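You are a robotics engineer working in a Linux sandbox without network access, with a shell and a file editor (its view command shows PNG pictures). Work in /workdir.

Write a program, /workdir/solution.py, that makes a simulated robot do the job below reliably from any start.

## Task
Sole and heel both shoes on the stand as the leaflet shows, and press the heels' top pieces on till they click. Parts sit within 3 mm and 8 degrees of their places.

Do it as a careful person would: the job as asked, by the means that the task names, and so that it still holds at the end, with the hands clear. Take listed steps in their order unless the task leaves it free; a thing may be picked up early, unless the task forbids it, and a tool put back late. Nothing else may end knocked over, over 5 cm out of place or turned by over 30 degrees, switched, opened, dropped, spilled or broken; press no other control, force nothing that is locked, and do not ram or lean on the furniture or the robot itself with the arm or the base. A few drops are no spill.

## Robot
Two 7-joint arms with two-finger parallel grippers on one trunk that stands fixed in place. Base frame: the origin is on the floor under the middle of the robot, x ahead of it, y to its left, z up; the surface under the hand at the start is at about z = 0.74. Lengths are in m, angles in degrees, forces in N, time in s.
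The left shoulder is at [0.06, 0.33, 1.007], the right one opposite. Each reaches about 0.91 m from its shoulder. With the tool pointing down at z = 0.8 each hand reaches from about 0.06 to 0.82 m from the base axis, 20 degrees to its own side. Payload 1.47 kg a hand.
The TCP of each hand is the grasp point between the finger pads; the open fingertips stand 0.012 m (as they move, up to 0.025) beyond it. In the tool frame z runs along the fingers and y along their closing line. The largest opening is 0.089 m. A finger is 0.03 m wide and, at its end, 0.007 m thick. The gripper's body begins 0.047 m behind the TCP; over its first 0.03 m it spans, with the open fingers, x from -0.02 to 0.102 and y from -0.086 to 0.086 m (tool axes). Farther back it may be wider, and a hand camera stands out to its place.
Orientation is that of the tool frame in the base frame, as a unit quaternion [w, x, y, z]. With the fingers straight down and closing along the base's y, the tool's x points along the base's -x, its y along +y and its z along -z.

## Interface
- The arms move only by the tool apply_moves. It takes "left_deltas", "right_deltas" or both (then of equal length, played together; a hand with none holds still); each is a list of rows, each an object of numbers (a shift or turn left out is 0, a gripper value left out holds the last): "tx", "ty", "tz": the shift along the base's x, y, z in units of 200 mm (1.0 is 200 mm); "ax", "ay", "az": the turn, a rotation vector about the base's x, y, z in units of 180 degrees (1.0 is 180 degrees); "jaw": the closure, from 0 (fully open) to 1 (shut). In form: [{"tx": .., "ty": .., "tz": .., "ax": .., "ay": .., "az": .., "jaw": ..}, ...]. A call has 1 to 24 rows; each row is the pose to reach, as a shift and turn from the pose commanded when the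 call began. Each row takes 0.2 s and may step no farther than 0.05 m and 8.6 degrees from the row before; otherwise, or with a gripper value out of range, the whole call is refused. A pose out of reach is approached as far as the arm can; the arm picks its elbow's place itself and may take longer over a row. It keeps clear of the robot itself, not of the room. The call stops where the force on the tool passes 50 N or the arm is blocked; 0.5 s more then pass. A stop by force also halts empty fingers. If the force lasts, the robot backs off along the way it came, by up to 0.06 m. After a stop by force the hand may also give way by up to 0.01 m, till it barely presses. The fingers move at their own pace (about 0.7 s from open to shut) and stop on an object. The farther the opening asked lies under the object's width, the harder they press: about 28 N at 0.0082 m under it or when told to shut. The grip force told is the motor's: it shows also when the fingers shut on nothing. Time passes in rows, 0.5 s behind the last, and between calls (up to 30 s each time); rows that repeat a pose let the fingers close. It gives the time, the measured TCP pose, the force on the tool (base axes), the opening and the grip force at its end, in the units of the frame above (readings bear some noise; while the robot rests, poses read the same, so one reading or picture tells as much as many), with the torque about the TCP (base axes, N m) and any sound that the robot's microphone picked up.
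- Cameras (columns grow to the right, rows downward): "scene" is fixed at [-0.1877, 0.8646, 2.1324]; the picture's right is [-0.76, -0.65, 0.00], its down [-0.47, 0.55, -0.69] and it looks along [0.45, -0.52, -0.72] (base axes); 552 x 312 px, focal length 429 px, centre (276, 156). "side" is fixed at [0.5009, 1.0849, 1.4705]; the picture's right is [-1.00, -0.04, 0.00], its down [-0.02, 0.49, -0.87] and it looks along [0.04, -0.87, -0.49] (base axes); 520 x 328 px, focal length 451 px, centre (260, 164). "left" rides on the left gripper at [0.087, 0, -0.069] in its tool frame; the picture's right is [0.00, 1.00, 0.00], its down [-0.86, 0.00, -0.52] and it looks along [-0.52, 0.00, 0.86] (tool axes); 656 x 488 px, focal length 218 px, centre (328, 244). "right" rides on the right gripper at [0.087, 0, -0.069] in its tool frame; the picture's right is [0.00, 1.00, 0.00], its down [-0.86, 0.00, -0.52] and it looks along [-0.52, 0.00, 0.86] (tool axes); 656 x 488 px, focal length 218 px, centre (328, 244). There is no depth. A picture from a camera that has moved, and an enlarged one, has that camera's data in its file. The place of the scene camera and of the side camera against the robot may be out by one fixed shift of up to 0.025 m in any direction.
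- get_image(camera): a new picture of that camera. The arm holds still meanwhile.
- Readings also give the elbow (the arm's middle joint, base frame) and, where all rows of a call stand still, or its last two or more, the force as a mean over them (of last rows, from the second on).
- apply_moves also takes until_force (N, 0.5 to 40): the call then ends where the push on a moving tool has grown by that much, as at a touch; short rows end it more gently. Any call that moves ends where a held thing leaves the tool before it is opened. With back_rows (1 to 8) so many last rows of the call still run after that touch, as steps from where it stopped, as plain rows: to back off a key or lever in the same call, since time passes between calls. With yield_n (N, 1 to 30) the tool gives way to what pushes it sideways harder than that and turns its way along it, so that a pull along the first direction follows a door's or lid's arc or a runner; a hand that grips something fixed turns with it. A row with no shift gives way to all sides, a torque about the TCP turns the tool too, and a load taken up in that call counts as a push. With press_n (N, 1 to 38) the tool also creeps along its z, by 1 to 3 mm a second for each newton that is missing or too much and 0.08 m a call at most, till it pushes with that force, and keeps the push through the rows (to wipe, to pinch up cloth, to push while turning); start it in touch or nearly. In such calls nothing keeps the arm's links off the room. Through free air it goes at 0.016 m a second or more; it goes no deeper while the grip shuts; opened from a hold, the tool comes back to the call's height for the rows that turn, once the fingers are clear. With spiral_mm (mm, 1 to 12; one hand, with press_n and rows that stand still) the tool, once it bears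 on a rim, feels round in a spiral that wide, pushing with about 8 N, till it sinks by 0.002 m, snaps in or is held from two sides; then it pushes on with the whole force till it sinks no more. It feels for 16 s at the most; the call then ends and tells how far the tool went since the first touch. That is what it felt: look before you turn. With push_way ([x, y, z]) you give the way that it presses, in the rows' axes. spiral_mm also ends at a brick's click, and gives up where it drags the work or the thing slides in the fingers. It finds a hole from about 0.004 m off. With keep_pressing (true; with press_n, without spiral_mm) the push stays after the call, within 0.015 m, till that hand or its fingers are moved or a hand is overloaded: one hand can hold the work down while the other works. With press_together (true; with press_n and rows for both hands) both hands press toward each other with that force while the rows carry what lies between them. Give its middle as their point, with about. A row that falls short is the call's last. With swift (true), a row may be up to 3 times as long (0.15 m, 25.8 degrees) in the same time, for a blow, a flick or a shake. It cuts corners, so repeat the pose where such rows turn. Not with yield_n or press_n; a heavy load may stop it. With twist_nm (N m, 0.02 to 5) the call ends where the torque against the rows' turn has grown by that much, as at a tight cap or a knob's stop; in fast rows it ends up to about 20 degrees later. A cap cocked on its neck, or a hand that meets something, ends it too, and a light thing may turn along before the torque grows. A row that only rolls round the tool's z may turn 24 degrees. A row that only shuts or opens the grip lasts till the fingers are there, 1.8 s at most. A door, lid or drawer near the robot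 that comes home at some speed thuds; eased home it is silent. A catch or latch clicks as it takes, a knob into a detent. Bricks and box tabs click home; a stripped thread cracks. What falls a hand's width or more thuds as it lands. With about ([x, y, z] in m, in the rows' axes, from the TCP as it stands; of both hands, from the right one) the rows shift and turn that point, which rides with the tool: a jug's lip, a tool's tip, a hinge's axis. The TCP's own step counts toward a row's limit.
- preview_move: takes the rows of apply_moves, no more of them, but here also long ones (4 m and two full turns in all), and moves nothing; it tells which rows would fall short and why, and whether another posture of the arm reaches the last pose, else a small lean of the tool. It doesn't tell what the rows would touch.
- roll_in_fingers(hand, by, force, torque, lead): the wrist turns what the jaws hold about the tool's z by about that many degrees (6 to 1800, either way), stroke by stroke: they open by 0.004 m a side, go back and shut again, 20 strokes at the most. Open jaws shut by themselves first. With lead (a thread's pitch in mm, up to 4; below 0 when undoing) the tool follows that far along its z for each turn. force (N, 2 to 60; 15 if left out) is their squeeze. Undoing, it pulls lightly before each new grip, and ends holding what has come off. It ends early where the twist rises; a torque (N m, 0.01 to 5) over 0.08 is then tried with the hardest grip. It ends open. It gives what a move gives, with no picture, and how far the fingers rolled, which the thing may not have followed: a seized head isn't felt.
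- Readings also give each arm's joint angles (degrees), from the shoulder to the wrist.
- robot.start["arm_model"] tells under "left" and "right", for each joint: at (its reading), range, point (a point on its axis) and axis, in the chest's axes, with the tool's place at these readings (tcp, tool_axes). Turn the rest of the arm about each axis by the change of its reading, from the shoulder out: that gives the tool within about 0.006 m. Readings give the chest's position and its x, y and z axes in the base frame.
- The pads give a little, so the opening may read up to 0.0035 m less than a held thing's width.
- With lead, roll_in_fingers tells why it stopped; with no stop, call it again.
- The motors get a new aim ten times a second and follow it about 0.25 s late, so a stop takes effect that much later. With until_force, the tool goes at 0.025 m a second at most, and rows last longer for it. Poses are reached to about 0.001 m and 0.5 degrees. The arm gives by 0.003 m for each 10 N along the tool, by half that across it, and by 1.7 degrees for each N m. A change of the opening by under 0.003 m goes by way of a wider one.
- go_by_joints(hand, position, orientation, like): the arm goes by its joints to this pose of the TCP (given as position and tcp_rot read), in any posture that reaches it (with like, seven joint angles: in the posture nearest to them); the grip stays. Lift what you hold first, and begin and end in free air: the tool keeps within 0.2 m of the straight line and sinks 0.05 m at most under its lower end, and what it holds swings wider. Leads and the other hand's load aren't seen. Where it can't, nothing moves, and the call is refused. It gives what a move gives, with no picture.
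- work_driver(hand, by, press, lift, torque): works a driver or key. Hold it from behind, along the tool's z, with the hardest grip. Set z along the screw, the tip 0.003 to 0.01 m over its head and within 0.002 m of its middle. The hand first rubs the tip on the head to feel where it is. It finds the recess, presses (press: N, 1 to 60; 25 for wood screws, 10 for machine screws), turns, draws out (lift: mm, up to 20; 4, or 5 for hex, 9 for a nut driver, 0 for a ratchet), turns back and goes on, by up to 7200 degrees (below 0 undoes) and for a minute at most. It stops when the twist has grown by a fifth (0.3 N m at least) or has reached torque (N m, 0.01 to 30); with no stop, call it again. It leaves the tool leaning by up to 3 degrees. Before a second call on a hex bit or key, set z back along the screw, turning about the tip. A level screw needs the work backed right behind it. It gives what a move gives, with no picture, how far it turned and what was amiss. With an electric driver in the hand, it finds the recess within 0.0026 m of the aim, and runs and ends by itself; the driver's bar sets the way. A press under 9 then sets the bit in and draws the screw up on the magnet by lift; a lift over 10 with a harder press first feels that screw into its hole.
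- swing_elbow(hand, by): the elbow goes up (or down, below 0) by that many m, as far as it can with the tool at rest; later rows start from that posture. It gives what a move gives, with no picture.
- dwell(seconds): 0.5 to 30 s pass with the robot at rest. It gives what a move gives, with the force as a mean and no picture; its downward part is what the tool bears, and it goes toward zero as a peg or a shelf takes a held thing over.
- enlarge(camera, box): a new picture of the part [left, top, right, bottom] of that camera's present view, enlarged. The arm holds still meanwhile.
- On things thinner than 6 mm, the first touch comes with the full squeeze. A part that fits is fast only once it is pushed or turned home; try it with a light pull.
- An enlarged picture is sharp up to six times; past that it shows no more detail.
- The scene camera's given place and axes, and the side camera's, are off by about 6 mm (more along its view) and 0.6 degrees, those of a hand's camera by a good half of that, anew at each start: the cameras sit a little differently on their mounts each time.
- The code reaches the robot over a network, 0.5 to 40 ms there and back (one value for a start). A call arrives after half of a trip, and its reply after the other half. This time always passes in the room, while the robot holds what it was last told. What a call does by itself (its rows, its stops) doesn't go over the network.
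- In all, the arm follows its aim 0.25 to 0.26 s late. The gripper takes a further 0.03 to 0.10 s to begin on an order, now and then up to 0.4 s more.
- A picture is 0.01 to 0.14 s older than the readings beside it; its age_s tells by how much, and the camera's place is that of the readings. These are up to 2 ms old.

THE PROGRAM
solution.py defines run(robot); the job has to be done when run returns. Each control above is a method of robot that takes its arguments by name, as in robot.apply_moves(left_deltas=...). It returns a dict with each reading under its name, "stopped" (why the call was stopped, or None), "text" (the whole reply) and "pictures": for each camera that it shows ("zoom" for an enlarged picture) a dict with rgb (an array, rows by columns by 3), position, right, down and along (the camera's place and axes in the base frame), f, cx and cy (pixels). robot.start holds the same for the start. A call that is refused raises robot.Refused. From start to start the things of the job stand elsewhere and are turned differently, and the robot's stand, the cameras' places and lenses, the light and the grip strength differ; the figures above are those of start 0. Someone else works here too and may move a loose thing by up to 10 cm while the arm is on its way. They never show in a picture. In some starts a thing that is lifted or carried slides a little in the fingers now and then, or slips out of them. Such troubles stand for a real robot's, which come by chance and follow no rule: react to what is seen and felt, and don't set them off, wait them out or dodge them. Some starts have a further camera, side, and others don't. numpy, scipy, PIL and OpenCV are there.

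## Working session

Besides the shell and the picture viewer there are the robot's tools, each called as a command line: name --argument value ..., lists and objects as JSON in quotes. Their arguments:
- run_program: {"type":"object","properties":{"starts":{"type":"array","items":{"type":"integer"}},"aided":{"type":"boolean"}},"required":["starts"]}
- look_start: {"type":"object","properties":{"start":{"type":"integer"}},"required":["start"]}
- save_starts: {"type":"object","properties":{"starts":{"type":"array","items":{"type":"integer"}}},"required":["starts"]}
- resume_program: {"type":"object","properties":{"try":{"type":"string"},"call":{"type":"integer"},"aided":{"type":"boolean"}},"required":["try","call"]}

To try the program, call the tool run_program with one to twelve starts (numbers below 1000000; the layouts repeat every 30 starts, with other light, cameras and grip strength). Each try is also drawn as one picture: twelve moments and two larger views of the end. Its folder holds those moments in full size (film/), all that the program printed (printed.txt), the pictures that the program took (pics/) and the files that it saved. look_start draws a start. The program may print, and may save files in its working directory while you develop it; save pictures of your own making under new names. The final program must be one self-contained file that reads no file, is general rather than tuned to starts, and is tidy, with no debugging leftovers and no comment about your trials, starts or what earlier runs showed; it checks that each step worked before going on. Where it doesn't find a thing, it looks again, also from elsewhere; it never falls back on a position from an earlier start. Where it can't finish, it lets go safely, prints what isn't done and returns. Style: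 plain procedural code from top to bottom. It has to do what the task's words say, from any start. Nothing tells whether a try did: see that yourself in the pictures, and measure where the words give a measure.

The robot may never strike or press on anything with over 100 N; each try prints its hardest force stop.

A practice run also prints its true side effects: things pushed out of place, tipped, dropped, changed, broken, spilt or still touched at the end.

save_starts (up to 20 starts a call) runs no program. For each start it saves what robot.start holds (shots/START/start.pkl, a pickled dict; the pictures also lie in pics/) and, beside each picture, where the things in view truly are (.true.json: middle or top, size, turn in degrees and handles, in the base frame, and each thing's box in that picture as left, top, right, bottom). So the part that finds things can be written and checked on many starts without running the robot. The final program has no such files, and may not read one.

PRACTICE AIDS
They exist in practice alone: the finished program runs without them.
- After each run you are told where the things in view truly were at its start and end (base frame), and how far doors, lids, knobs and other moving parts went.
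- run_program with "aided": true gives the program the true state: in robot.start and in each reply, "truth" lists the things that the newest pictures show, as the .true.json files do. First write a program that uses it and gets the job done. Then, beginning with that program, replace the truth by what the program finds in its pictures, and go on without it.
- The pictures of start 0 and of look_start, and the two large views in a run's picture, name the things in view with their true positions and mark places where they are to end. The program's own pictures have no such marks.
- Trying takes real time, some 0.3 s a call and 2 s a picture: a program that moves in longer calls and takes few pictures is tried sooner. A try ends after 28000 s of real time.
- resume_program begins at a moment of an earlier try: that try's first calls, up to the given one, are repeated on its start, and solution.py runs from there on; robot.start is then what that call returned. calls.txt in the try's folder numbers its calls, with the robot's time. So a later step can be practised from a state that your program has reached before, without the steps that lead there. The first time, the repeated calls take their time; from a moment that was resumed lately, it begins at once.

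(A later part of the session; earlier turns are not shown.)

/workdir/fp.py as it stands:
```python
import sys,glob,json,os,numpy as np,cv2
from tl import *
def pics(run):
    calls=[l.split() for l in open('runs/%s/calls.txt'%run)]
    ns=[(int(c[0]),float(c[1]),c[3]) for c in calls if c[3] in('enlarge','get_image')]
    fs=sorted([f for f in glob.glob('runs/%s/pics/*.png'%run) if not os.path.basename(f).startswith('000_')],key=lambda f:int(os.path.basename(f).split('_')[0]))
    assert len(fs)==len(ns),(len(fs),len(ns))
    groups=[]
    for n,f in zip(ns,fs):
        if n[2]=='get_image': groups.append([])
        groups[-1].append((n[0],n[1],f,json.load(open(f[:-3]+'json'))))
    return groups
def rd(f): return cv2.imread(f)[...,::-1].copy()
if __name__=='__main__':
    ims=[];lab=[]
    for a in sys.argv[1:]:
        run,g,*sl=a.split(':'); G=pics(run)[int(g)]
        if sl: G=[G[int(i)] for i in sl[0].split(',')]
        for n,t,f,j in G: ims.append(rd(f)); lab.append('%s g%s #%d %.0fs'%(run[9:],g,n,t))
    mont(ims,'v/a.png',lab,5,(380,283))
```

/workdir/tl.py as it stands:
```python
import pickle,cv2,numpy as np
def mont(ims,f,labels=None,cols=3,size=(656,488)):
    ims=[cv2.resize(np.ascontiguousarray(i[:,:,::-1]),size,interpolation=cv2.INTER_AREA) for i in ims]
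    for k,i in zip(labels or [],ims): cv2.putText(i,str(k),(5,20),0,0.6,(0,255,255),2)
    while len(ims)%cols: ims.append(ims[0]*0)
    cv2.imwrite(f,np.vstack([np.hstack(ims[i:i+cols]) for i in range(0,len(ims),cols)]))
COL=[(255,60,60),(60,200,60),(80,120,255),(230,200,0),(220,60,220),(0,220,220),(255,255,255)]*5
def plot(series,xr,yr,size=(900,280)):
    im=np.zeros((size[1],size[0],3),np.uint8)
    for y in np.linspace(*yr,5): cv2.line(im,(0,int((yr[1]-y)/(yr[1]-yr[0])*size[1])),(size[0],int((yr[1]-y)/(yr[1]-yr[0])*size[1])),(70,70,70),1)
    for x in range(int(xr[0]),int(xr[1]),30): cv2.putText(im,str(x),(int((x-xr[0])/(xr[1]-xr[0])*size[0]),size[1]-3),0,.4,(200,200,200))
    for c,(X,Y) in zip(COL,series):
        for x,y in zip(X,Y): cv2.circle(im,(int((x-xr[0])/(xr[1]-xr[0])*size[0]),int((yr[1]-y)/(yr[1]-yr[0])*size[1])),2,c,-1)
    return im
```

run_program --starts '[1030,1031,1032,1033,1034,1035,1036,1037,1038,1039]' --aided false

```text
start 1030: the program ran to its end; ended at 727 s after 509 calls; force stops 0; side effects: none; picture: runs/038_start1030/film.png
truly, at the start (base frame, m): blue shank middle [0.673, -0.456, 0.757], turned -6.0 degrees; right-foot cork filler middle [0.562, -0.445, 0.757], turned -6.0 degrees; right-foot treaded outsole middle [0.588, -0.263, 0.758], turned -6.0 degrees; cream heel lift middle [0.622, -0.369, 0.758], turned -6.0 degrees; brown heel lift middle [0.459, -0.352, 0.758], turned -6.0 degrees; orange heel lift middle [0.705, -0.378, 0.758], turned -6.0 degrees; red heel lift middle [0.543, -0.361, 0.758], turned -6.0 degrees; blue shank middle [0.658, 0.366, 0.757], turned 3.0 degrees; left-foot cork filler middle [0.547, 0.362, 0.757], turned 3.0 degrees; left-foot treaded outsole middle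 [0.561, 0.179, 0.758], turned 3.0 degrees; cream heel lift middle [0.52, 0.279, 0.758], turned 3.0 degrees; brown heel lift middle [0.684, 0.286, 0.758], turned 3.0 degrees; orange heel lift middle [0.44, 0.275, 0.758], turned 3.0 degrees; red heel lift middle [0.604, 0.283, 0.758], turned 3.0 degrees; black heel top piece middle [0.457, -0.433, 0.759], turned -6.0 degrees; black heel top piece middle [0.441, 0.357, 0.759], turned 3.0 degrees
truly, at the end (base frame, m): blue shank middle [0.612, -0.091, 0.868], turned 1.0 degrees; right-foot cork filler middle [0.691, -0.096, 0.868], turned 0.0 degrees; right-foot treaded outsole middle [0.625, -0.095, 0.875], turned 0.0 degrees; cream heel lift middle [0.536, -0.095, 0.884], turned 0.0 degrees; brown heel lift middle [0.537, -0.095, 0.893], turned 0.0 degrees; orange heel lift middle [0.538, -0.095, 0.902], turned 0.0 degrees; red heel lift middle [0.539, -0.095, 0.911], turned 0.0 degrees; blue shank middle [0.612, 0.021, 0.868], turned -1.0 degrees; left-foot cork filler middle [0.692, 0.025, 0.868], turned 0.0 degrees; left-foot treaded outsole middle [0.625, 0.026, 0.875], turned 0.0 degrees; cream heel lift middle [0.536, 0.025, 0.884], turned 0.0 degrees; brown heel lift middle [0.537, 0.025, 0.893], turned 0.0 degrees; orange heel lift middle [0.538, 0.025, 0.902], turned 0.0 degrees; red heel lift middle [0.539, 0.025, 0.911], turned 0.0 degrees; black heel top piece middle [0.539, -0.095, 0.921], turned 0.0 degrees; black heel top piece middle [0.539, 0.025, 0.921], turned 0.0 degrees
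Both shoes are soled and heeled.

start 1031: the program ran to its end; ended at 750 s after 540 calls; force stops 0; side effects: none; picture: runs/038_start1031/film.png
truly, at the start (base frame, m): blue shank middle [0.633, -0.414, 0.757], turned -15.0 degrees; right-foot cork filler middle [0.526, -0.385, 0.757], turned -15.0 degrees; right-foot treaded outsole middle [0.58, -0.21, 0.758], turned -15.0 degrees; cream heel lift middle [0.597, -0.32, 0.758], turned -15.0 degrees; brown heel lift middle [0.439, -0.277, 0.758], turned -15.0 degrees; orange heel lift middle [0.678, -0.342, 0.758], turned -15.0 degrees; red heel lift middle [0.52, -0.299, 0.758], turned -15.0 degrees; blue shank middle [0.702, 0.448, 0.757], turned 11.0 degrees; left-foot cork filler middle [0.593, 0.428, 0.757], turned 11.0 degrees; left-foot treaded outsole middle [0.633, 0.249, 0.758], turned 11.0 degrees; cream heel lift middle [0.578, 0.342, 0.758], turned 11.0 degrees; brown heel lift middle [0.74, 0.373, 0.758], turned 11.0 degrees; orange heel lift middle [0.499, 0.327, 0.758], turned 11.0 degrees; red heel lift middle [0.661, 0.358, 0.758], turned 11.0 degrees; black heel top piece middle [0.424, -0.357, 0.759], turned -15.0 degrees; black heel top piece middle [0.488, 0.408, 0.759], turned 11.0 degrees
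truly, at the end (base frame, m): blue shank middle [0.612, -0.041, 0.868], turned 0.0 degrees; right-foot cork filler middle [0.692, -0.045, 0.868], turned 0.0 degrees; right-foot treaded outsole middle [0.625, -0.045, 0.875], turned 0.0 degrees; cream heel lift middle [0.536, -0.045, 0.884], turned 0.0 degrees; brown heel lift middle [0.537, -0.045, 0.893], turned 0.0 degrees; orange heel lift middle [0.538, -0.044, 0.902], turned 0.0 degrees; red heel lift middle [0.539, -0.045, 0.911], turned 0.0 degrees; blue shank middle [0.612, 0.072, 0.868], turned 0.0 degrees; left-foot cork filler middle [0.691, 0.076, 0.868], turned 1.0 degrees; left-foot treaded outsole middle [0.625, 0.075, 0.875], turned 0.0 degrees; cream heel lift middle [0.536, 0.075, 0.884], turned 0.0 degrees; brown heel lift middle [0.537, 0.075, 0.893], turned 0.0 degrees; orange heel lift middle [0.538, 0.076, 0.902], turned 0.0 degrees; red heel lift middle [0.539, 0.075, 0.911], turned 0.0 degrees; black heel top piece middle [0.539, -0.045, 0.921], turned 0.0 degrees; black heel top piece middle [0.539, 0.075, 0.921], turned 0.0 degrees
Both shoes are soled and heeled.

start 1032: the program ran to its end; ended at 1068 s after 766 calls; force stops 0; side effects: none; picture: runs/038_start1032/film.png
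truly, at the start (base frame, m): blue shank middle [0.696, -0.371, 0.757], turned -4.0 degrees; right-foot cork filler middle [0.585, -0.364, 0.757], turned -4.0 degrees; right-foot treaded outsole middle [0.604, -0.181, 0.758], turned -4.0 degrees; cream heel lift middle [0.642, -0.286, 0.758], turned -4.0 degrees; brown heel lift middle [0.479, -0.275, 0.758], turned -4.0 degrees; orange heel lift middle [0.725, -0.292, 0.758], turned -4.0 degrees; red heel lift middle [0.563, -0.28, 0.758], turned -4.0 degrees; blue shank middle [0.634, 0.387, 0.757], turned -2.0 degrees; left-foot cork filler middle [0.523, 0.391, 0.757], turned -2.0 degrees; left-foot treaded outsole middle [0.524, 0.208, 0.758], turned -2.0 degrees; cream heel lift middle [0.49, 0.31, 0.758], turned -2.0 degrees; brown heel lift middle [0.654, 0.306, 0.758], turned -2.0 degrees; orange heel lift middle [0.41, 0.312, 0.758], turned -2.0 degrees; red heel lift middle [0.574, 0.308, 0.758], turned -2.0 degrees; black heel top piece middle [0.479, -0.356, 0.759], turned -4.0 degrees; black heel top piece middle [0.417, 0.393, 0.759], turned -2.0 degrees
truly, at the end (base frame, m): blue shank middle [0.612, -0.041, 0.868], turned 0.0 degrees; right-foot cork filler middle [0.692, -0.045, 0.868], turned -1.0 degrees; right-foot treaded outsole middle [0.625, -0.045, 0.875], turned 0.0 degrees; cream heel lift middle [0.536, -0.045, 0.884], turned 0.0 degrees; brown heel lift middle [0.537, -0.045, 0.893], turned 0.0 degrees; orange heel lift middle [0.538, -0.045, 0.902], turned -1.0 degrees; red heel lift middle [0.539, -0.045, 0.911], turned -1.0 degrees; blue shank middle [0.612, 0.071, 0.868], turned 0.0 degrees; left-foot cork filler middle [0.692, 0.075, 0.868], turned 1.0 degrees; left-foot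 treaded outsole middle [0.625, 0.076, 0.875], turned 0.0 degrees; cream heel lift middle [0.536, 0.075, 0.884], turned 0.0 degrees; brown heel lift middle [0.537, 0.075, 0.893], turned 0.0 degrees; orange heel lift middle [0.538, 0.075, 0.902], turned 0.0 degrees; red heel lift middle [0.539, 0.075, 0.911], turned 0.0 degrees; black heel top piece middle [0.539, -0.045, 0.921], turned 0.0 degrees; black heel top piece middle [0.539, 0.075, 0.921], turned 0.0 degrees
Both shoes are soled and heeled.

start 1033: the program ran to its end; ended at 825 s after 587 calls; force stops 0; side effects: none; picture: runs/038_start1033/film.png
truly, at the start (base frame, m): blue shank middle [0.583, -0.409, 0.757], turned -14.0 degrees; right-foot cork filler middle [0.474, -0.383, 0.757], turned -14.0 degrees; right-foot treaded outsole middle [0.523, -0.207, 0.758], turned -14.0 degrees; cream heel lift middle [0.543, -0.316, 0.758], turned -14.0 degrees; brown heel lift middle [0.384, -0.278, 0.758], turned -14.0 degrees; orange heel lift middle [0.624, -0.336, 0.758], turned -14.0 degrees; red heel lift middle [0.466, -0.297, 0.758], turned -14.0 degrees; blue shank middle [0.699, 0.425, 0.757], turned -4.0 degrees; left-foot cork filler middle [0.588, 0.434, 0.757], turned -4.0 degrees; left-foot treaded outsole middle [0.581, 0.251, 0.758], turned -4.0 degrees; cream heel lift middle [0.552, 0.355, 0.758], turned -4.0 degrees; brown heel lift middle [0.716, 0.343, 0.758], turned -4.0 degrees; orange heel lift middle [0.472, 0.361, 0.758], turned -4.0 degrees; red heel lift middle [0.636, 0.349, 0.758], turned -4.0 degrees; black heel top piece middle [0.371, -0.358, 0.759], turned -14.0 degrees; black heel top piece middle [0.482, 0.441, 0.759], turned -4.0 degrees
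truly, at the end (base frame, m): right-foot cork filler middle [0.692, -0.045, 0.868], turned -1.0 degrees; right-foot treaded outsole middle [0.625, -0.045, 0.875], turned 0.0 degrees; cream heel lift middle [0.536, -0.045, 0.884], turned 0.0 degrees; brown heel lift middle [0.536, -0.045, 0.893], turned 0.0 degrees; orange heel lift middle [0.538, -0.044, 0.902], turned 0.0 degrees; red heel lift middle [0.538, -0.044, 0.911], turned 0.0 degrees; blue shank middle [0.612, 0.071, 0.868], turned 0.0 degrees; left-foot cork filler middle [0.692, 0.076, 0.868], turned 0.0 degrees; left-foot treaded outsole middle [0.625, 0.076, 0.875], turned 0.0 degrees; cream heel lift middle [0.536, 0.075, 0.884], turned 0.0 degrees; brown heel lift middle [0.537, 0.076, 0.893], turned 0.0 degrees; orange heel lift middle [0.538, 0.075, 0.902], turned 0.0 degrees; red heel lift middle [0.539, 0.076, 0.911], turned 0.0 degrees; black heel top piece middle [0.539, -0.045, 0.921], turned 0.0 degrees; black heel top piece middle [0.539, 0.075, 0.921], turned 0.0 degrees; left-foot parts board middle [0.592, 0.333, 0.747], turned -94.0 degrees
Both shoes are soled and heeled.

start 1034: the program ran to its end; ended at 762 s after 529 calls; force stops 0; side effects: none; picture: runs/038_start1034/film.png
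truly, at the start (base frame, m): blue shank middle [0.723, -0.434, 0.757], turned 0.0 degrees; right-foot cork filler middle [0.612, -0.435, 0.757], turned 0.0 degrees; right-foot treaded outsole middle [0.617, -0.252, 0.758], turned 0.0 degrees; cream heel lift middle [0.663, -0.353, 0.758], turned 0.0 degrees; brown heel lift middle [0.499, -0.354, 0.758], turned 0.0 degrees; orange heel lift middle [0.747, -0.353, 0.758], turned 0.0 degrees; red heel lift middle [0.583, -0.354, 0.758], turned 0.0 degrees; blue shank middle [0.821, 0.357, 0.757], turned 5.0 degrees; left-foot cork filler middle [0.71, 0.348, 0.757], turned 5.0 degrees; left-foot treaded outsole middle [0.732, 0.166, 0.758], turned 5.0 degrees; cream heel lift middle [0.686, 0.265, 0.758], turned 5.0 degrees; brown heel lift middle [0.85, 0.278, 0.758], turned 5.0 degrees; orange heel lift middle [0.606, 0.258, 0.758], turned 5.0 degrees; red heel lift middle [0.771, 0.272, 0.758], turned 5.0 degrees; black heel top piece middle [0.506, -0.435, 0.759], turned 0.0 degrees; black heel top piece middle [0.604, 0.339, 0.759], turned 5.0 degrees
truly, at the end (base frame, m): right-foot cork filler middle [0.692, -0.095, 0.868], turned -1.0 degrees; right-foot treaded outsole middle [0.625, -0.096, 0.875], turned 0.0 degrees; cream heel lift middle [0.536, -0.095, 0.884], turned 0.0 degrees; brown heel lift middle [0.537, -0.095, 0.893], turned 0.0 degrees; orange heel lift middle [0.537, -0.095, 0.902], turned 0.0 degrees; red heel lift middle [0.539, -0.095, 0.911], turned 0.0 degrees; blue shank middle [0.612, 0.021, 0.868], turned 0.0 degrees; left-foot cork filler middle [0.691, 0.025, 0.868], turned 0.0 degrees; left-foot treaded outsole middle [0.625, 0.025, 0.875], turned 0.0 degrees; cream heel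 lift middle [0.536, 0.025, 0.884], turned 0.0 degrees; brown heel lift middle [0.537, 0.025, 0.893], turned 0.0 degrees; orange heel lift middle [0.538, 0.025, 0.902], turned 0.0 degrees; red heel lift middle [0.539, 0.025, 0.911], turned 0.0 degrees; black heel top piece middle [0.539, -0.095, 0.921], turned 0.0 degrees; black heel top piece middle [0.539, 0.025, 0.921], turned 0.0 degrees; right-foot parts board middle [0.623, -0.335, 0.747], turned -90.0 degrees
Both shoes are soled and heeled.

start 1035: the program ran to its end; ended at 924 s after 666 calls; force stops 0; side effects: none; picture: runs/038_start1035/film.png
truly, at the start (base frame, m): blue shank middle [0.751, -0.37, 0.757], turned 0.0 degrees; right-foot cork filler middle [0.64, -0.37, 0.757], turned 0.0 degrees; right-foot treaded outsole middle [0.647, -0.187, 0.758], turned 0.0 degrees; cream heel lift middle [0.691, -0.289, 0.758], turned 0.0 degrees; brown heel lift middle [0.528, -0.289, 0.758], turned 0.0 degrees; orange heel lift middle [0.775, -0.289, 0.758], turned 0.0 degrees; red heel lift middle [0.612, -0.289, 0.758], turned 0.0 degrees; blue shank middle [0.678, 0.418, 0.757], turned 10.0 degrees; left-foot cork filler middle [0.568, 0.4, 0.757], turned 10.0 degrees; left-foot treaded outsole middle [0.605, 0.221, 0.758], turned 10.0 degrees; cream heel lift middle [0.551, 0.315, 0.758], turned 10.0 degrees; brown heel lift middle [0.714, 0.342, 0.758], turned 10.0 degrees; orange heel lift middle [0.472, 0.301, 0.758], turned 10.0 degrees; red heel lift middle [0.635, 0.329, 0.758], turned 10.0 degrees; black heel top piece middle [0.534, -0.37, 0.759], turned 0.0 degrees; black heel top piece middle [0.463, 0.382, 0.759], turned 10.0 degrees
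truly, at the end (base frame, m): right-foot cork filler middle [0.742, -0.045, 0.868], turned 0.0 degrees; right-foot treaded outsole middle [0.675, -0.045, 0.875], turned 0.0 degrees; cream heel lift middle [0.586, -0.045, 0.884], turned 0.0 degrees; brown heel lift middle [0.587, -0.045, 0.893], turned 0.0 degrees; orange heel lift middle [0.588, -0.045, 0.902], turned 0.0 degrees; red heel lift middle [0.589, -0.045, 0.911], turned 0.0 degrees; blue shank middle [0.662, 0.071, 0.868], turned 0.0 degrees; left-foot cork filler middle [0.742, 0.076, 0.868], turned 0.0 degrees; left-foot treaded outsole middle [0.675, 0.075, 0.875], turned 0.0 degrees; cream heel lift middle [0.586, 0.075, 0.884], turned 0.0 degrees; brown heel lift middle [0.587, 0.075, 0.893], turned 0.0 degrees; orange heel lift middle [0.588, 0.075, 0.902], turned 0.0 degrees; red heel lift middle [0.589, 0.075, 0.911], turned 0.0 degrees; black heel top piece middle [0.589, -0.045, 0.921], turned 0.0 degrees; black heel top piece middle [0.589, 0.075, 0.921], turned 0.0 degrees; left-foot parts board middle [0.596, 0.303, 0.747], turned -80.0 degrees
Both shoes are soled and heeled.

start 1036: the program ran to its end; ended at 738 s after 524 calls; force stops 0; side effects: none; picture: runs/038_start1036/film.png
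truly, at the start (base frame, m): blue shank middle [0.715, -0.4, 0.757], turned -12.0 degrees; right-foot cork filler middle [0.606, -0.377, 0.757], turned -12.0 degrees; right-foot treaded outsole middle [0.651, -0.199, 0.758], turned -12.0 degrees; cream heel lift middle [0.674, -0.308, 0.758], turned -12.0 degrees; brown heel lift middle [0.514, -0.274, 0.758], turned -12.0 degrees; orange heel lift middle [0.756, -0.326, 0.758], turned -12.0 degrees; red heel lift middle [0.596, -0.292, 0.758], turned -12.0 degrees; blue shank middle [0.734, 0.403, 0.757], turned -3.0 degrees; left-foot cork filler middle [0.622, 0.409, 0.757], turned -3.0 degrees; left-foot treaded outsole middle [0.62, 0.226, 0.758], turned -3.0 degrees; cream heel lift middle [0.588, 0.329, 0.758], turned -3.0 degrees; brown heel lift middle [0.753, 0.321, 0.758], turned -3.0 degrees; orange heel lift middle [0.508, 0.333, 0.758], turned -3.0 degrees; red heel lift middle [0.673, 0.325, 0.758], turned -3.0 degrees; black heel top piece middle [0.503, -0.355, 0.759], turned -12.0 degrees; black heel top piece middle [0.516, 0.414, 0.759], turned -3.0 degrees
truly, at the end (base frame, m): blue shank middle [0.662, -0.041, 0.868], turned 1.0 degrees; right-foot cork filler middle [0.742, -0.045, 0.868], turned 0.0 degrees; right-foot treaded outsole middle [0.675, -0.045, 0.875], turned 0.0 degrees; cream heel lift middle [0.586, -0.045, 0.884], turned 0.0 degrees; brown heel lift middle [0.587, -0.045, 0.893], turned 0.0 degrees; orange heel lift middle [0.588, -0.045, 0.902], turned 0.0 degrees; red heel lift middle [0.589, -0.045, 0.911], turned 0.0 degrees; blue shank middle [0.662, 0.071, 0.868], turned 0.0 degrees; left-foot cork filler middle [0.743, 0.075, 0.868], turned 1.0 degrees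; left-foot treaded outsole middle [0.675, 0.075, 0.875], turned 0.0 degrees; cream heel lift middle [0.586, 0.075, 0.884], turned 0.0 degrees; brown heel lift middle [0.587, 0.075, 0.893], turned 0.0 degrees; orange heel lift middle [0.588, 0.075, 0.902], turned 0.0 degrees; red heel lift middle [0.589, 0.075, 0.911], turned 0.0 degrees; black heel top piece middle [0.589, -0.045, 0.921], turned 0.0 degrees; black heel top piece middle [0.589, 0.075, 0.921], turned 0.0 degrees
Both shoes are soled and heeled.

start 1037: the program ran to its end; ended at 750 s after 526 calls; force stops 0; side effects: none; picture: runs/038_start1037/film.png
truly, at the start (base frame, m): blue shank middle [0.74, -0.408, 0.757], turned 1.0 degrees; right-foot cork filler middle [0.628, -0.411, 0.757], turned 1.0 degrees; right-foot treaded outsole middle [0.631, -0.228, 0.758], turned 1.0 degrees; cream heel lift middle [0.678, -0.329, 0.758], turned 1.0 degrees; brown heel lift middle [0.515, -0.332, 0.758], turned 1.0 degrees; orange heel lift middle [0.762, -0.327, 0.758], turned 1.0 degrees; red heel lift middle [0.599, -0.33, 0.758], turned 1.0 degrees; blue shank middle [0.817, 0.379, 0.757], turned 5.0 degrees; left-foot cork filler middle [0.706, 0.37, 0.757], turned 5.0 degrees; left-foot treaded outsole middle [0.728, 0.188, 0.758], turned 5.0 degrees; cream heel lift middle [0.682, 0.287, 0.758], turned 5.0 degrees; brown heel lift middle [0.846, 0.301, 0.758], turned 5.0 degrees; orange heel lift middle [0.602, 0.28, 0.758], turned 5.0 degrees; red heel lift middle [0.767, 0.294, 0.758], turned 5.0 degrees; black heel top piece middle [0.522, -0.413, 0.759], turned 1.0 degrees; black heel top piece middle [0.6, 0.361, 0.759], turned 5.0 degrees
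truly, at the end (base frame, m): blue shank middle [0.662, -0.091, 0.868], turned 1.0 degrees; right-foot cork filler middle [0.742, -0.095, 0.868], turned 0.0 degrees; right-foot treaded outsole middle [0.675, -0.096, 0.875], turned 0.0 degrees; cream heel lift middle [0.586, -0.095, 0.884], turned 0.0 degrees; brown heel lift middle [0.587, -0.095, 0.893], turned 0.0 degrees; orange heel lift middle [0.588, -0.095, 0.902], turned 0.0 degrees; red heel lift middle [0.589, -0.095, 0.911], turned 0.0 degrees; blue shank middle [0.662, 0.021, 0.868], turned 0.0 degrees; left-foot cork filler middle [0.743, 0.026, 0.868], turned 1.0 degrees; left-foot treaded outsole middle [0.675, 0.025, 0.875], turned 0.0 degrees; cream heel lift middle [0.586, 0.025, 0.884], turned 0.0 degrees; brown heel lift middle [0.587, 0.025, 0.893], turned 0.0 degrees; orange heel lift middle [0.588, 0.025, 0.902], turned 0.0 degrees; red heel lift middle [0.589, 0.025, 0.911], turned 0.0 degrees; black heel top piece middle [0.589, -0.095, 0.921], turned 0.0 degrees; black heel top piece middle [0.589, 0.025, 0.921], turned 0.0 degrees
Both shoes are soled and heeled.

start 1038: the program ran to its end; ended at 732 s after 517 calls; force stops 0; side effects: none; picture: runs/038_start1038/film.png
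truly, at the start (base frame, m): blue shank middle [0.745, -0.459, 0.757], turned -7.0 degrees; right-foot cork filler middle [0.635, -0.446, 0.757], turned -7.0 degrees; right-foot treaded outsole middle [0.662, -0.265, 0.758], turned -7.0 degrees; cream heel lift middle [0.695, -0.371, 0.758], turned -7.0 degrees; brown heel lift middle [0.533, -0.353, 0.758], turned -7.0 degrees; orange heel lift middle [0.778, -0.381, 0.758], turned -7.0 degrees; red heel lift middle [0.616, -0.362, 0.758], turned -7.0 degrees; blue shank middle [0.707, 0.397, 0.757], turned 6.0 degrees; left-foot cork filler middle [0.596, 0.385, 0.757], turned 6.0 degrees; left-foot treaded outsole middle [0.623, 0.204, 0.758], turned 6.0 degrees; cream heel lift middle [0.575, 0.301, 0.758], turned 6.0 degrees; brown heel lift middle [0.739, 0.319, 0.758], turned 6.0 degrees; orange heel lift middle [0.495, 0.292, 0.758], turned 6.0 degrees; red heel lift middle [0.659, 0.31, 0.758], turned 6.0 degrees; black heel top piece middle [0.529, -0.434, 0.759], turned -7.0 degrees; black heel top piece middle [0.491, 0.373, 0.759], turned 6.0 degrees
truly, at the end (base frame, m): blue shank middle [0.662, -0.091, 0.868], turned 0.0 degrees; right-foot cork filler middle [0.742, -0.095, 0.868], turned -1.0 degrees; right-foot treaded outsole middle [0.675, -0.095, 0.875], turned 0.0 degrees; cream heel lift middle [0.586, -0.095, 0.884], turned 0.0 degrees; brown heel lift middle [0.587, -0.095, 0.893], turned 0.0 degrees; orange heel lift middle [0.588, -0.095, 0.902], turned 0.0 degrees; red heel lift middle [0.589, -0.094, 0.911], turned 0.0 degrees; blue shank middle [0.662, 0.021, 0.868], turned 0.0 degrees; left-foot cork filler middle [0.742, 0.026, 0.868], turned 0.0 degrees; left-foot treaded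 outsole middle [0.675, 0.026, 0.875], turned 0.0 degrees; cream heel lift middle [0.586, 0.025, 0.884], turned 0.0 degrees; brown heel lift middle [0.587, 0.025, 0.893], turned 0.0 degrees; orange heel lift middle [0.588, 0.025, 0.902], turned 0.0 degrees; red heel lift middle [0.589, 0.025, 0.911], turned 0.0 degrees; black heel top piece middle [0.589, -0.095, 0.921], turned 0.0 degrees; black heel top piece middle [0.589, 0.025, 0.921], turned 0.0 degrees
Both shoes are soled and heeled.

start 1039: the program ran to its end; ended at 724 s after 519 calls; force stops 0; side effects: none; picture: runs/038_start1039/film.png
truly, at the start (base frame, m): blue shank middle [0.707, -0.464, 0.757], turned -4.0 degrees; right-foot cork filler middle [0.596, -0.458, 0.757], turned -4.0 degrees; right-foot treaded outsole middle [0.614, -0.275, 0.758], turned -4.0 degrees; cream heel lift middle [0.652, -0.38, 0.758], turned -4.0 degrees; brown heel lift middle [0.489, -0.369, 0.758], turned -4.0 degrees; orange heel lift middle [0.736, -0.385, 0.758], turned -4.0 degrees; red heel lift middle [0.573, -0.375, 0.758], turned -4.0 degrees; blue shank middle [0.793, 0.381, 0.757], turned -1.0 degrees; left-foot cork filler middle [0.682, 0.383, 0.757], turned -1.0 degrees; left-foot treaded outsole middle [0.686, 0.2, 0.758], turned -1.0 degrees; cream heel lift middle [0.65, 0.302, 0.758], turned -1.0 degrees; brown heel lift middle [0.815, 0.3, 0.758], turned -1.0 degrees; orange heel lift middle [0.57, 0.303, 0.758], turned -1.0 degrees; red heel lift middle [0.735, 0.301, 0.758], turned -1.0 degrees; black heel top piece middle [0.49, -0.451, 0.759], turned -4.0 degrees; black heel top piece middle [0.576, 0.384, 0.759], turned -1.0 degrees
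truly, at the end (base frame, m): blue shank middle [0.662, -0.091, 0.868], turned 0.0 degrees; right-foot cork filler middle [0.742, -0.095, 0.868], turned 1.0 degrees; right-foot treaded outsole middle [0.675, -0.095, 0.875], turned 0.0 degrees; cream heel lift middle [0.586, -0.095, 0.884], turned 0.0 degrees; brown heel lift middle [0.586, -0.095, 0.893], turned 0.0 degrees; orange heel lift middle [0.588, -0.095, 0.902], turned 0.0 degrees; red heel lift middle [0.589, -0.095, 0.911], turned 0.0 degrees; blue shank middle [0.662, 0.021, 0.868], turned -1.0 degrees; left-foot cork filler middle [0.741, 0.026, 0.868], turned 1.0 degrees; left-foot treaded outsole middle [0.675, 0.025, 0.875], turned 0.0 degrees; cream heel lift middle [0.586, 0.025, 0.884], turned 0.0 degrees; brown heel lift middle [0.587, 0.025, 0.893], turned 0.0 degrees; orange heel lift middle [0.588, 0.025, 0.902], turned 0.0 degrees; red heel lift middle [0.589, 0.025, 0.911], turned 0.0 degrees; black heel top piece middle [0.589, -0.095, 0.921], turned 0.0 degrees; black heel top piece middle [0.589, 0.025, 0.921], turned 0.0 degrees
Both shoes are soled and heeled.
```

```bash
cd /workdir; cat > seq.py <<'E'
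import sys,glob,re
for d in sorted(glob.glob('runs/%s_*'%sys.argv[1])):
    s=''.join({'apply_moves':'.','enlarge':'e','get_image':' G','go_by_joints':''}[l.split()[3]] for l in open(d+'/calls.txt'))
    gs=[re.sub(r'\.+',lambda m:str(len(m.group())),g) for g in s.split(' ')[1:]]
    print(d[-4:],len(gs),' '.join('%d:%s'%(i,'ok' if re.fullmatch(r'Ge+[12]e1e([789]|1[01])e[678]e[23]',g) else 'TOP' if re.fullmatch(r'Ge+[12]e1e([789]|1[01])e6e7e2',g) else g) for i,g in enumerate(gs) if i>1))
E
python3 seq.py 038
```

```text
1030 18 2:ok 3:ok 4:ok 5:ok 6:ok 7:ok 8:ok 9:ok 10:ok 11:ok 12:ok 13:ok 14:ok 15:ok 16:TOP 17:TOP
1031 20 2:ok 3:ok 4:ok 5:ok 6:Gee1 7:ok 8:ok 9:ok 10:ok 11:ok 12:ok 13:ok 14:ok 15:ok 16:ok 17:TOP 18:Ge2e1e6 19:TOP
1032 39 2:Ge2e1e13e6e3 3:ok 4:ok 5:Ge2e1e11e1e14e3 6:Gee1 7:Gee1 8:Gee1 9:ok 10:Ge2e1e7 11:Ge2e1e6 12:ok 13:ok 14:ok 15:ok 16:ok 17:Ge2e1e9e7 18:Ge2e1e15 19:Ge3e1e9e7e3 20:ok 21:ok 22:ok 23:TOP 24:Ge2e1e10e2e2 25:Ge3e1e15 26:Ge3e1e12 27:Ge1 28:Ge1 29:Ge1 30:Ge1 31:Ge1 32:Geee1 33:Geeee1 34:Geeeee3e2 35:Ge3e1e8 36:Gee1 37:Ge1 38:Ge3e1e9e6e7e2
1033 21 2:ok 3:ok 4:ok 5:ok 6:ok 7:ok 8:ok 9:ok 10:ok 11:Ge3e1e9e7e3 12:ok 13:ok 14:ok 15:Ge2e1e10e2e2 16:Ge3e1e15 17:ok 18:TOP 19:Ge1 20:Ge3e1e11e6e7e2
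1034 19 2:ok 3:ok 4:ok 5:ok 6:Geee1 7:ok 8:ok 9:ok 10:ok 11:Ge3e1e11e7e3 12:ok 13:ok 14:Ge2e1e9e3e7e3 15:ok 16:ok 17:TOP 18:TOP
1035 33 2:ok 3:ok 4:ok 5:ok 6:ok 7:Ge2e1e8e4e4e4e8e3 8:ok 9:ok 10:ok 11:Ge2e1e9e3e3e3e7e3 12:ok 13:ok 14:ok 15:Ge1e1e9e3e7e2 16:Ge2e1e9e3e6e7e2 17:Ge2e1e9e3e1e6e2e2 18:Gee1 19:Gee1 20:Gee1 21:Geee1 22:Ge1 23:Gee1e2 24:Gee1 25:Gee1 26:Gee1 27:Geee1 28:Ge1 29:Geee1e1e12 30:Ge1 31:Gee1 32:Ge3e1e8e6e7e2
1036 19 2:ok 3:ok 4:ok 5:ok 6:Geee1 7:ok 8:Ge2e1e8e4e8e3 9:ok 10:Ge2e1e9e1e7e3 11:ok 12:ok 13:ok 14:ok 15:ok 16:Ge1e1e9e1e7e2 17:TOP 18:TOP
1037 19 2:ok 3:ok 4:ok 5:Ge2e1e9e8e12e3 6:Gee1 7:ok 8:ok 9:ok 10:ok 11:Ge3e1e9e7e3 12:ok 13:ok 14:ok 15:ok 16:ok 17:TOP 18:TOP
1038 19 2:ok 3:ok 4:ok 5:ok 6:Geee1 7:ok 8:ok 9:ok 10:ok 11:ok 12:ok 13:ok 14:ok 15:ok 16:ok 17:TOP 18:Ge2e1e9e3e6e7e2
1039 19 2:ok 3:ok 4:ok 5:ok 6:Gee1 7:ok 8:ok 9:ok 10:ok 11:ok 12:ok 13:ok 14:ok 15:ok 16:ok 17:TOP 18:TOP
```

```bash
cd /workdir; R=038_start1032; python3 fp.py $R:10:3 $R:11:1 $R:12:1 $R:17:4 $R:18:1 $R:19:0 $R:24:3,4 $R:25:0,1 $R:26:0,1 $R:27:0,1 $R:31:0 $R:34:0,-1 $R:35:0,1,3 $R:36:0,1 $R:37:0 $R:38:0,1
```

```text
(no output)
```

View /workdir/v/a.png

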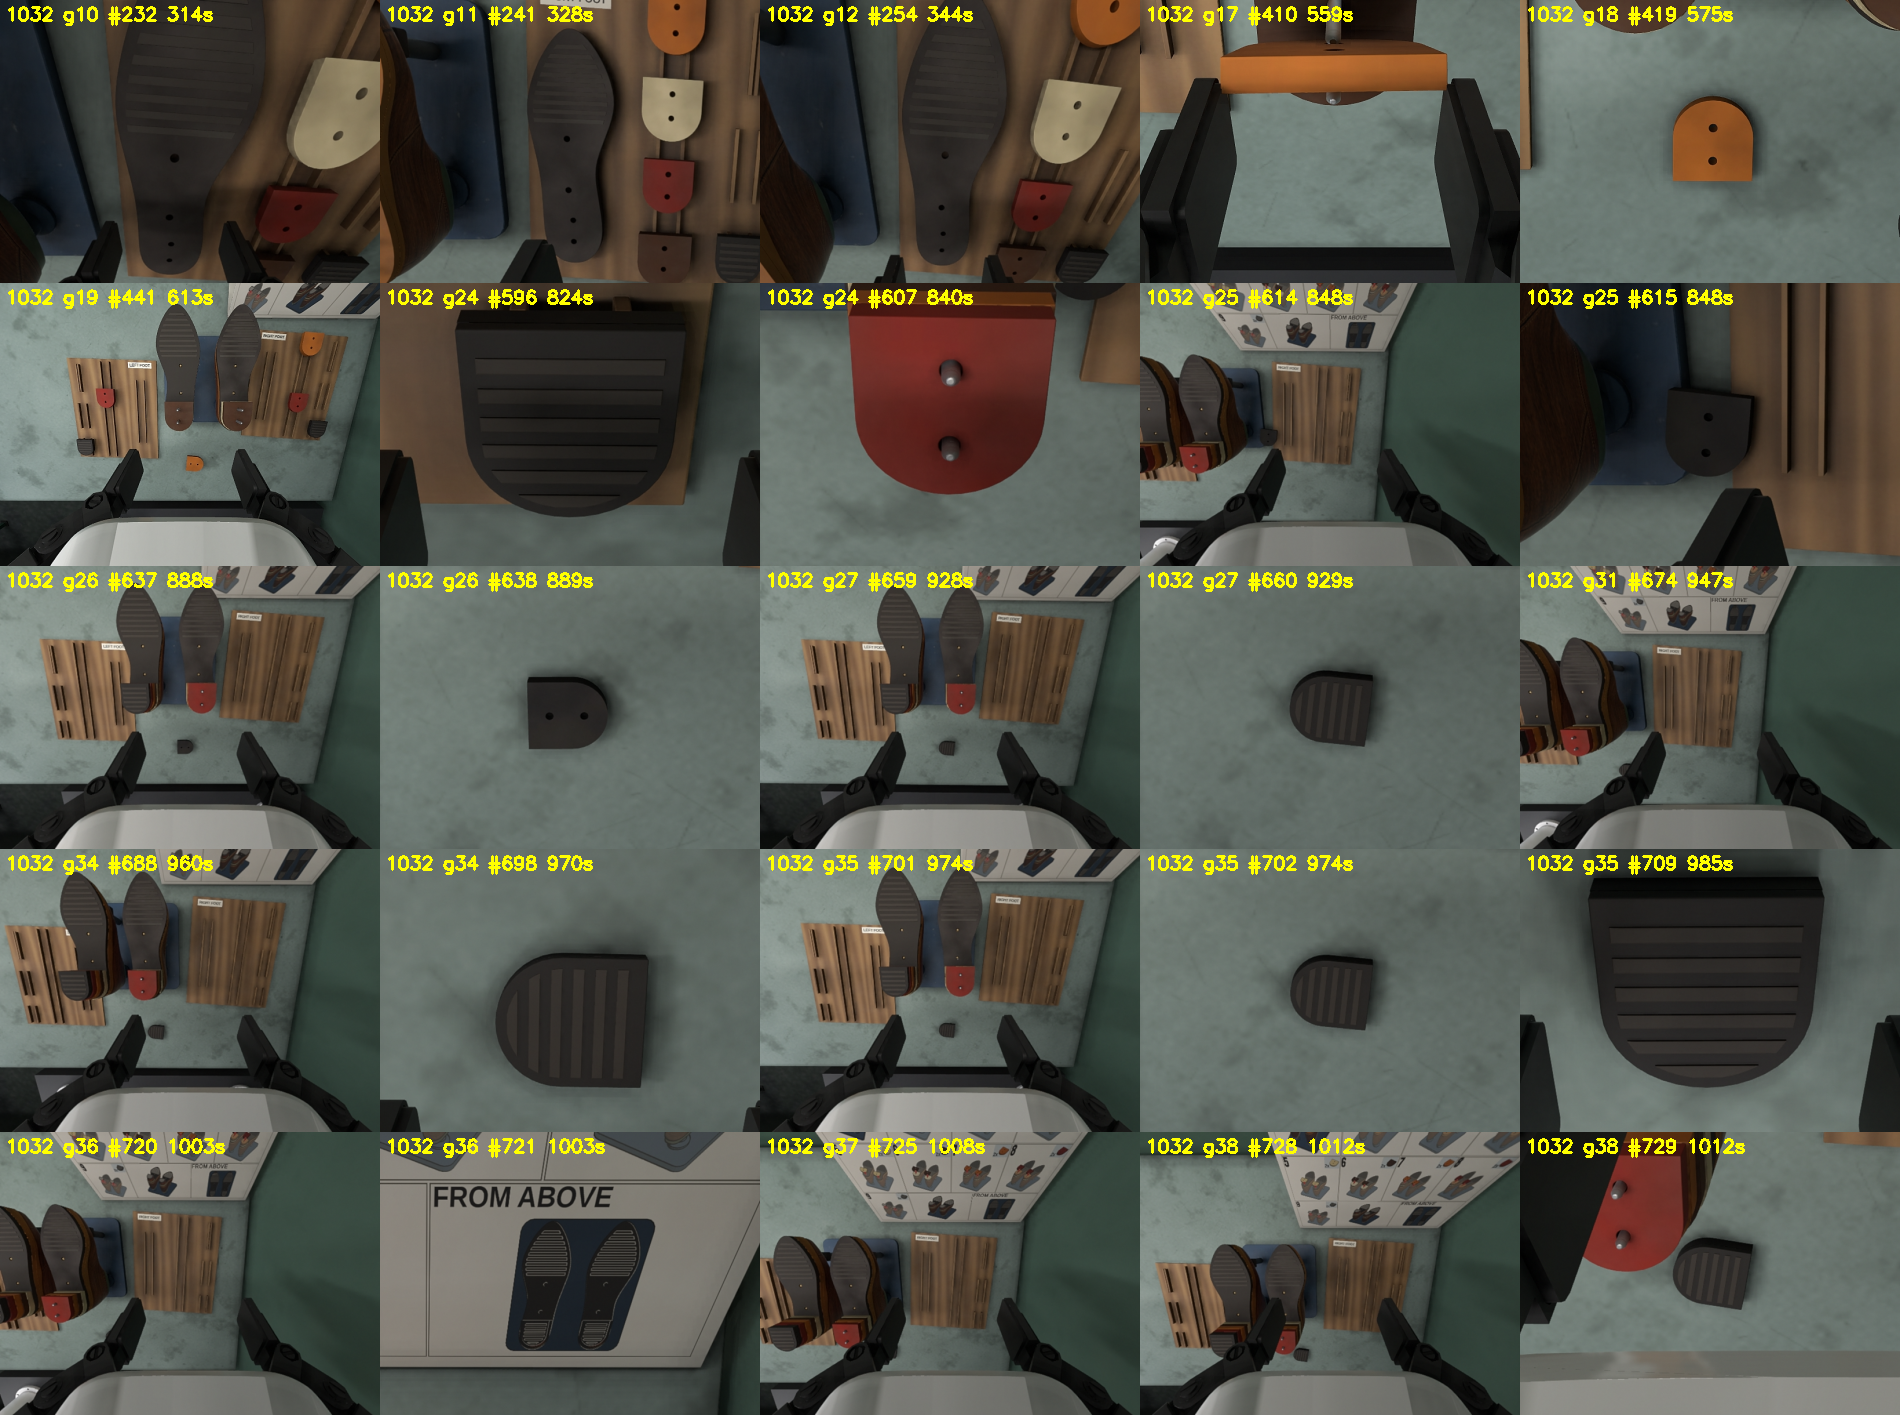

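```bash
cd /workdir; R=038_start1035; S=038_start1033; python3 fp.py $S:15:4 $S:16:0,1 $S:19:0,1 $R:17:4,5,6,7,8 $R:18:0 $R:22:0,1 $R:23:0,2,3 $R:29:0,3,4,5 $R:30:0,1 $R:31:0 $R:32:0,1
```

```text
(no output)
```

View /workdir/v/a.png

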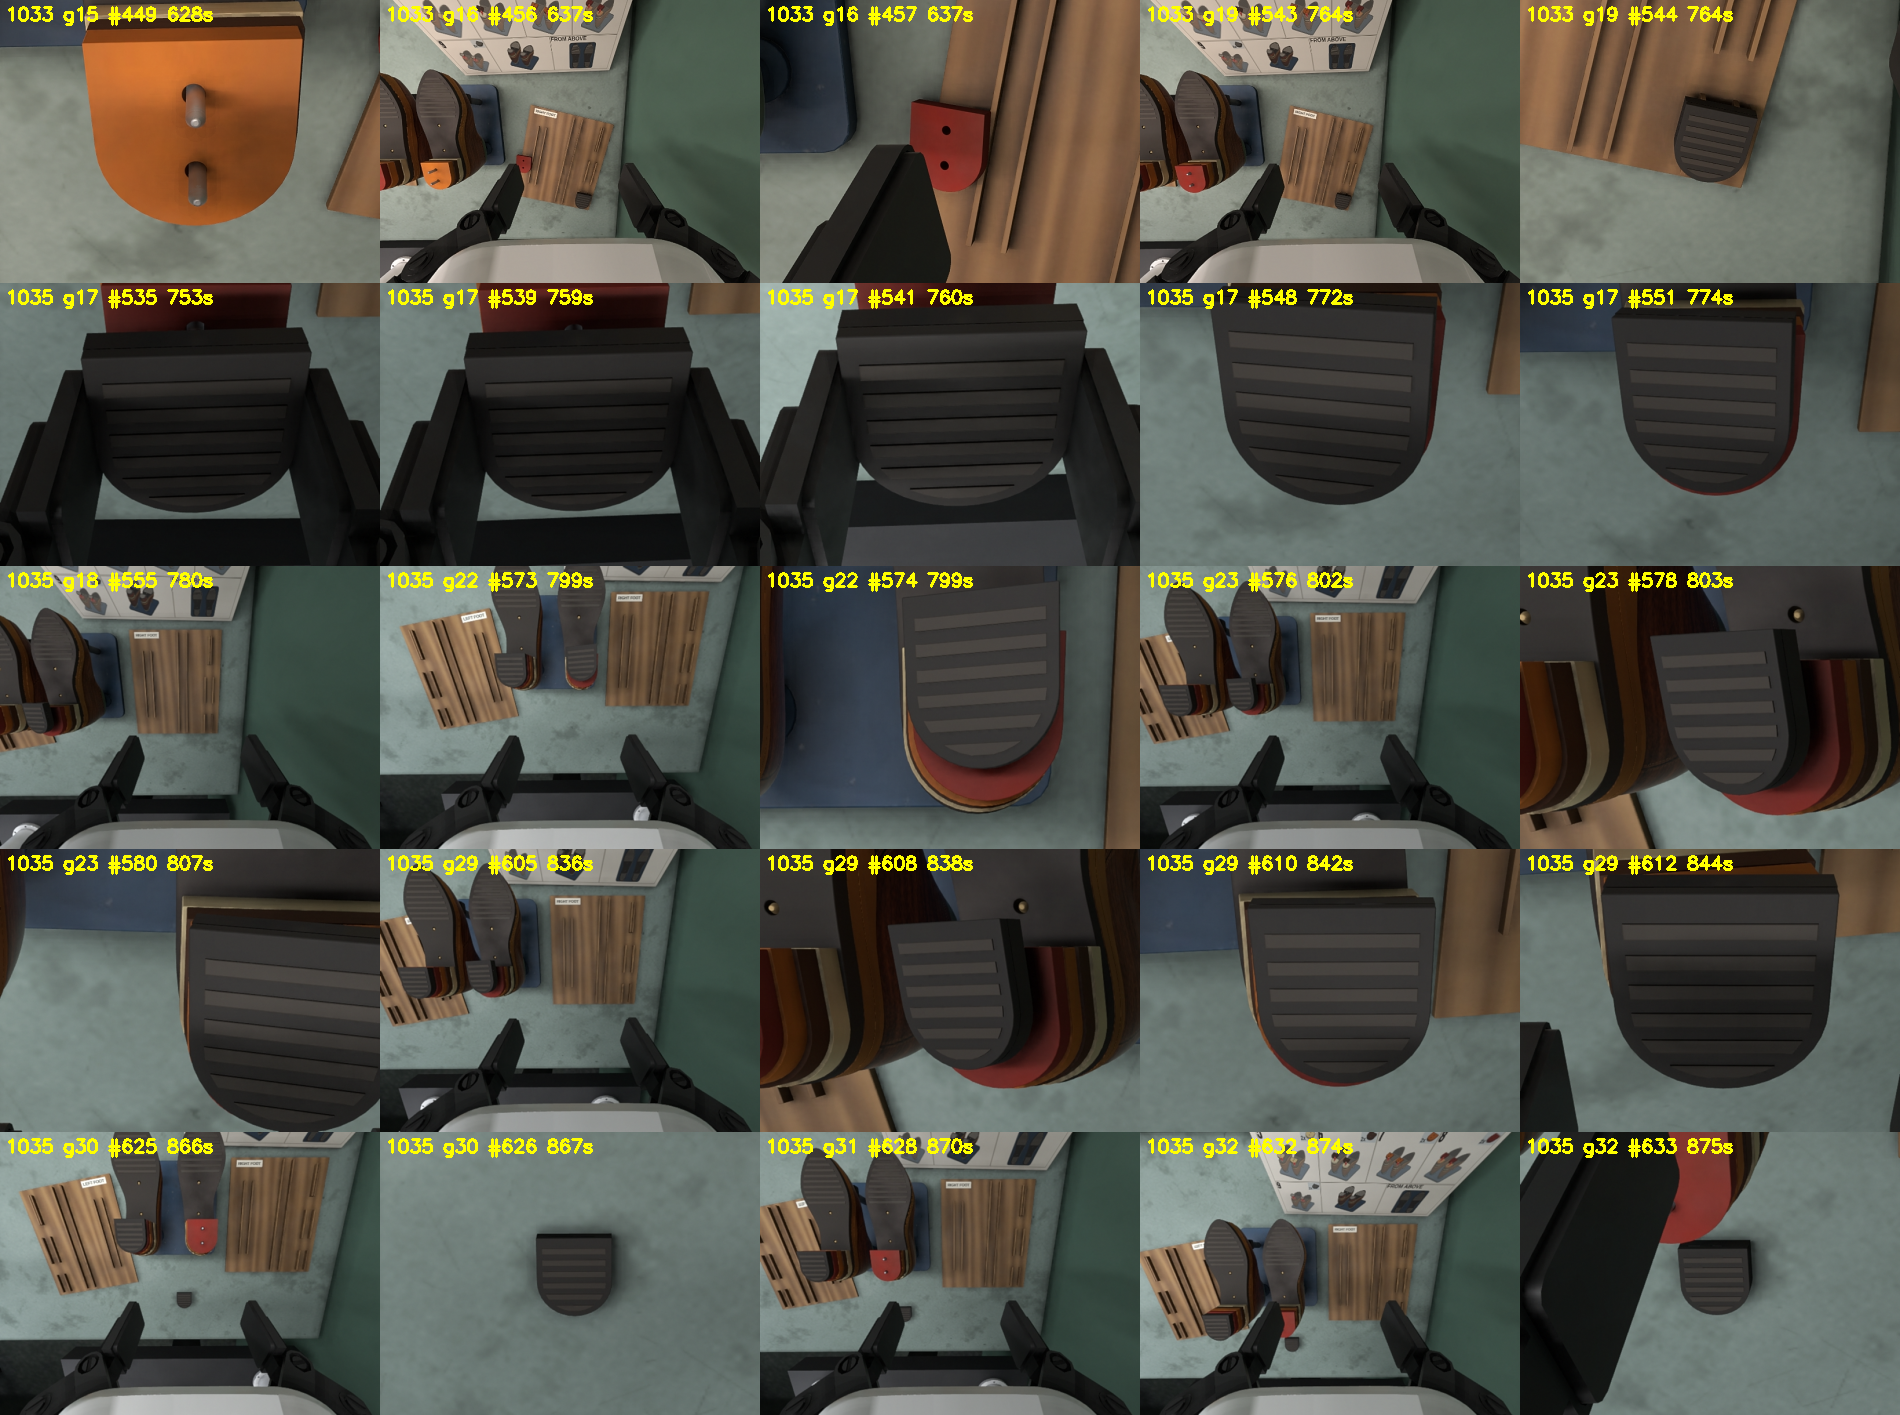

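save_starts --starts '[1030,1031,1032,1033,1034,1035,1036,1037,1038,1039,1020,1023,1024,1027,1028,1029]'

```text
shots/1030: start.pkl, pics/000_scene.true.json, pics/000_right.true.json, pics/000_left.true.json, pics/000_side.true.json
shots/1031: start.pkl, pics/000_scene.true.json, pics/000_right.true.json, pics/000_left.true.json, pics/000_side.true.json
shots/1032: start.pkl, pics/000_scene.true.json, pics/000_right.true.json, pics/000_left.true.json, pics/000_side.true.json
shots/1033: start.pkl, pics/000_scene.true.json, pics/000_right.true.json, pics/000_left.true.json, pics/000_side.true.json
shots/1034: start.pkl, pics/000_scene.true.json, pics/000_right.true.json, pics/000_left.true.json, pics/000_side.true.json
shots/1035: start.pkl, pics/000_scene.true.json, pics/000_right.true.json, pics/000_left.true.json, pics/000_side.true.json
shots/1036: start.pkl, pics/000_scene.true.json, pics/000_right.true.json, pics/000_left.true.json, pics/000_side.true.json
shots/1037: start.pkl, pics/000_scene.true.json, pics/000_right.true.json, pics/000_left.true.json, pics/000_side.true.json
shots/1038: start.pkl, pics/000_scene.true.json, pics/000_right.true.json, pics/000_left.true.json, pics/000_side.true.json
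shots/1039: start.pkl, pics/000_scene.true.json, pics/000_right.true.json, pics/000_left.true.json, pics/000_side.true.json
shots/1020: start.pkl, pics/000_scene.true.json, pics/000_right.true.json, pics/000_left.true.json, pics/000_side.true.json
shots/1023: start.pkl, pics/000_scene.true.json, pics/000_right.true.json, pics/000_left.true.json, pics/000_side.true.json
shots/1024: start.pkl, pics/000_scene.true.json, pics/000_right.true.json, pics/000_left.true.json, pics/000_side.true.json
shots/1027: start.pkl, pics/000_scene.true.json, pics/000_right.true.json, pics/000_left.true.json, pics/000_side.true.json
shots/1028: start.pkl, pics/000_scene.true.json, pics/000_right.true.json, pics/000_left.true.json, pics/000_side.true.json
shots/1029: start.pkl, pics/000_scene.true.json, pics/000_right.true.json, pics/000_left.true.json, pics/000_side.true.json
```

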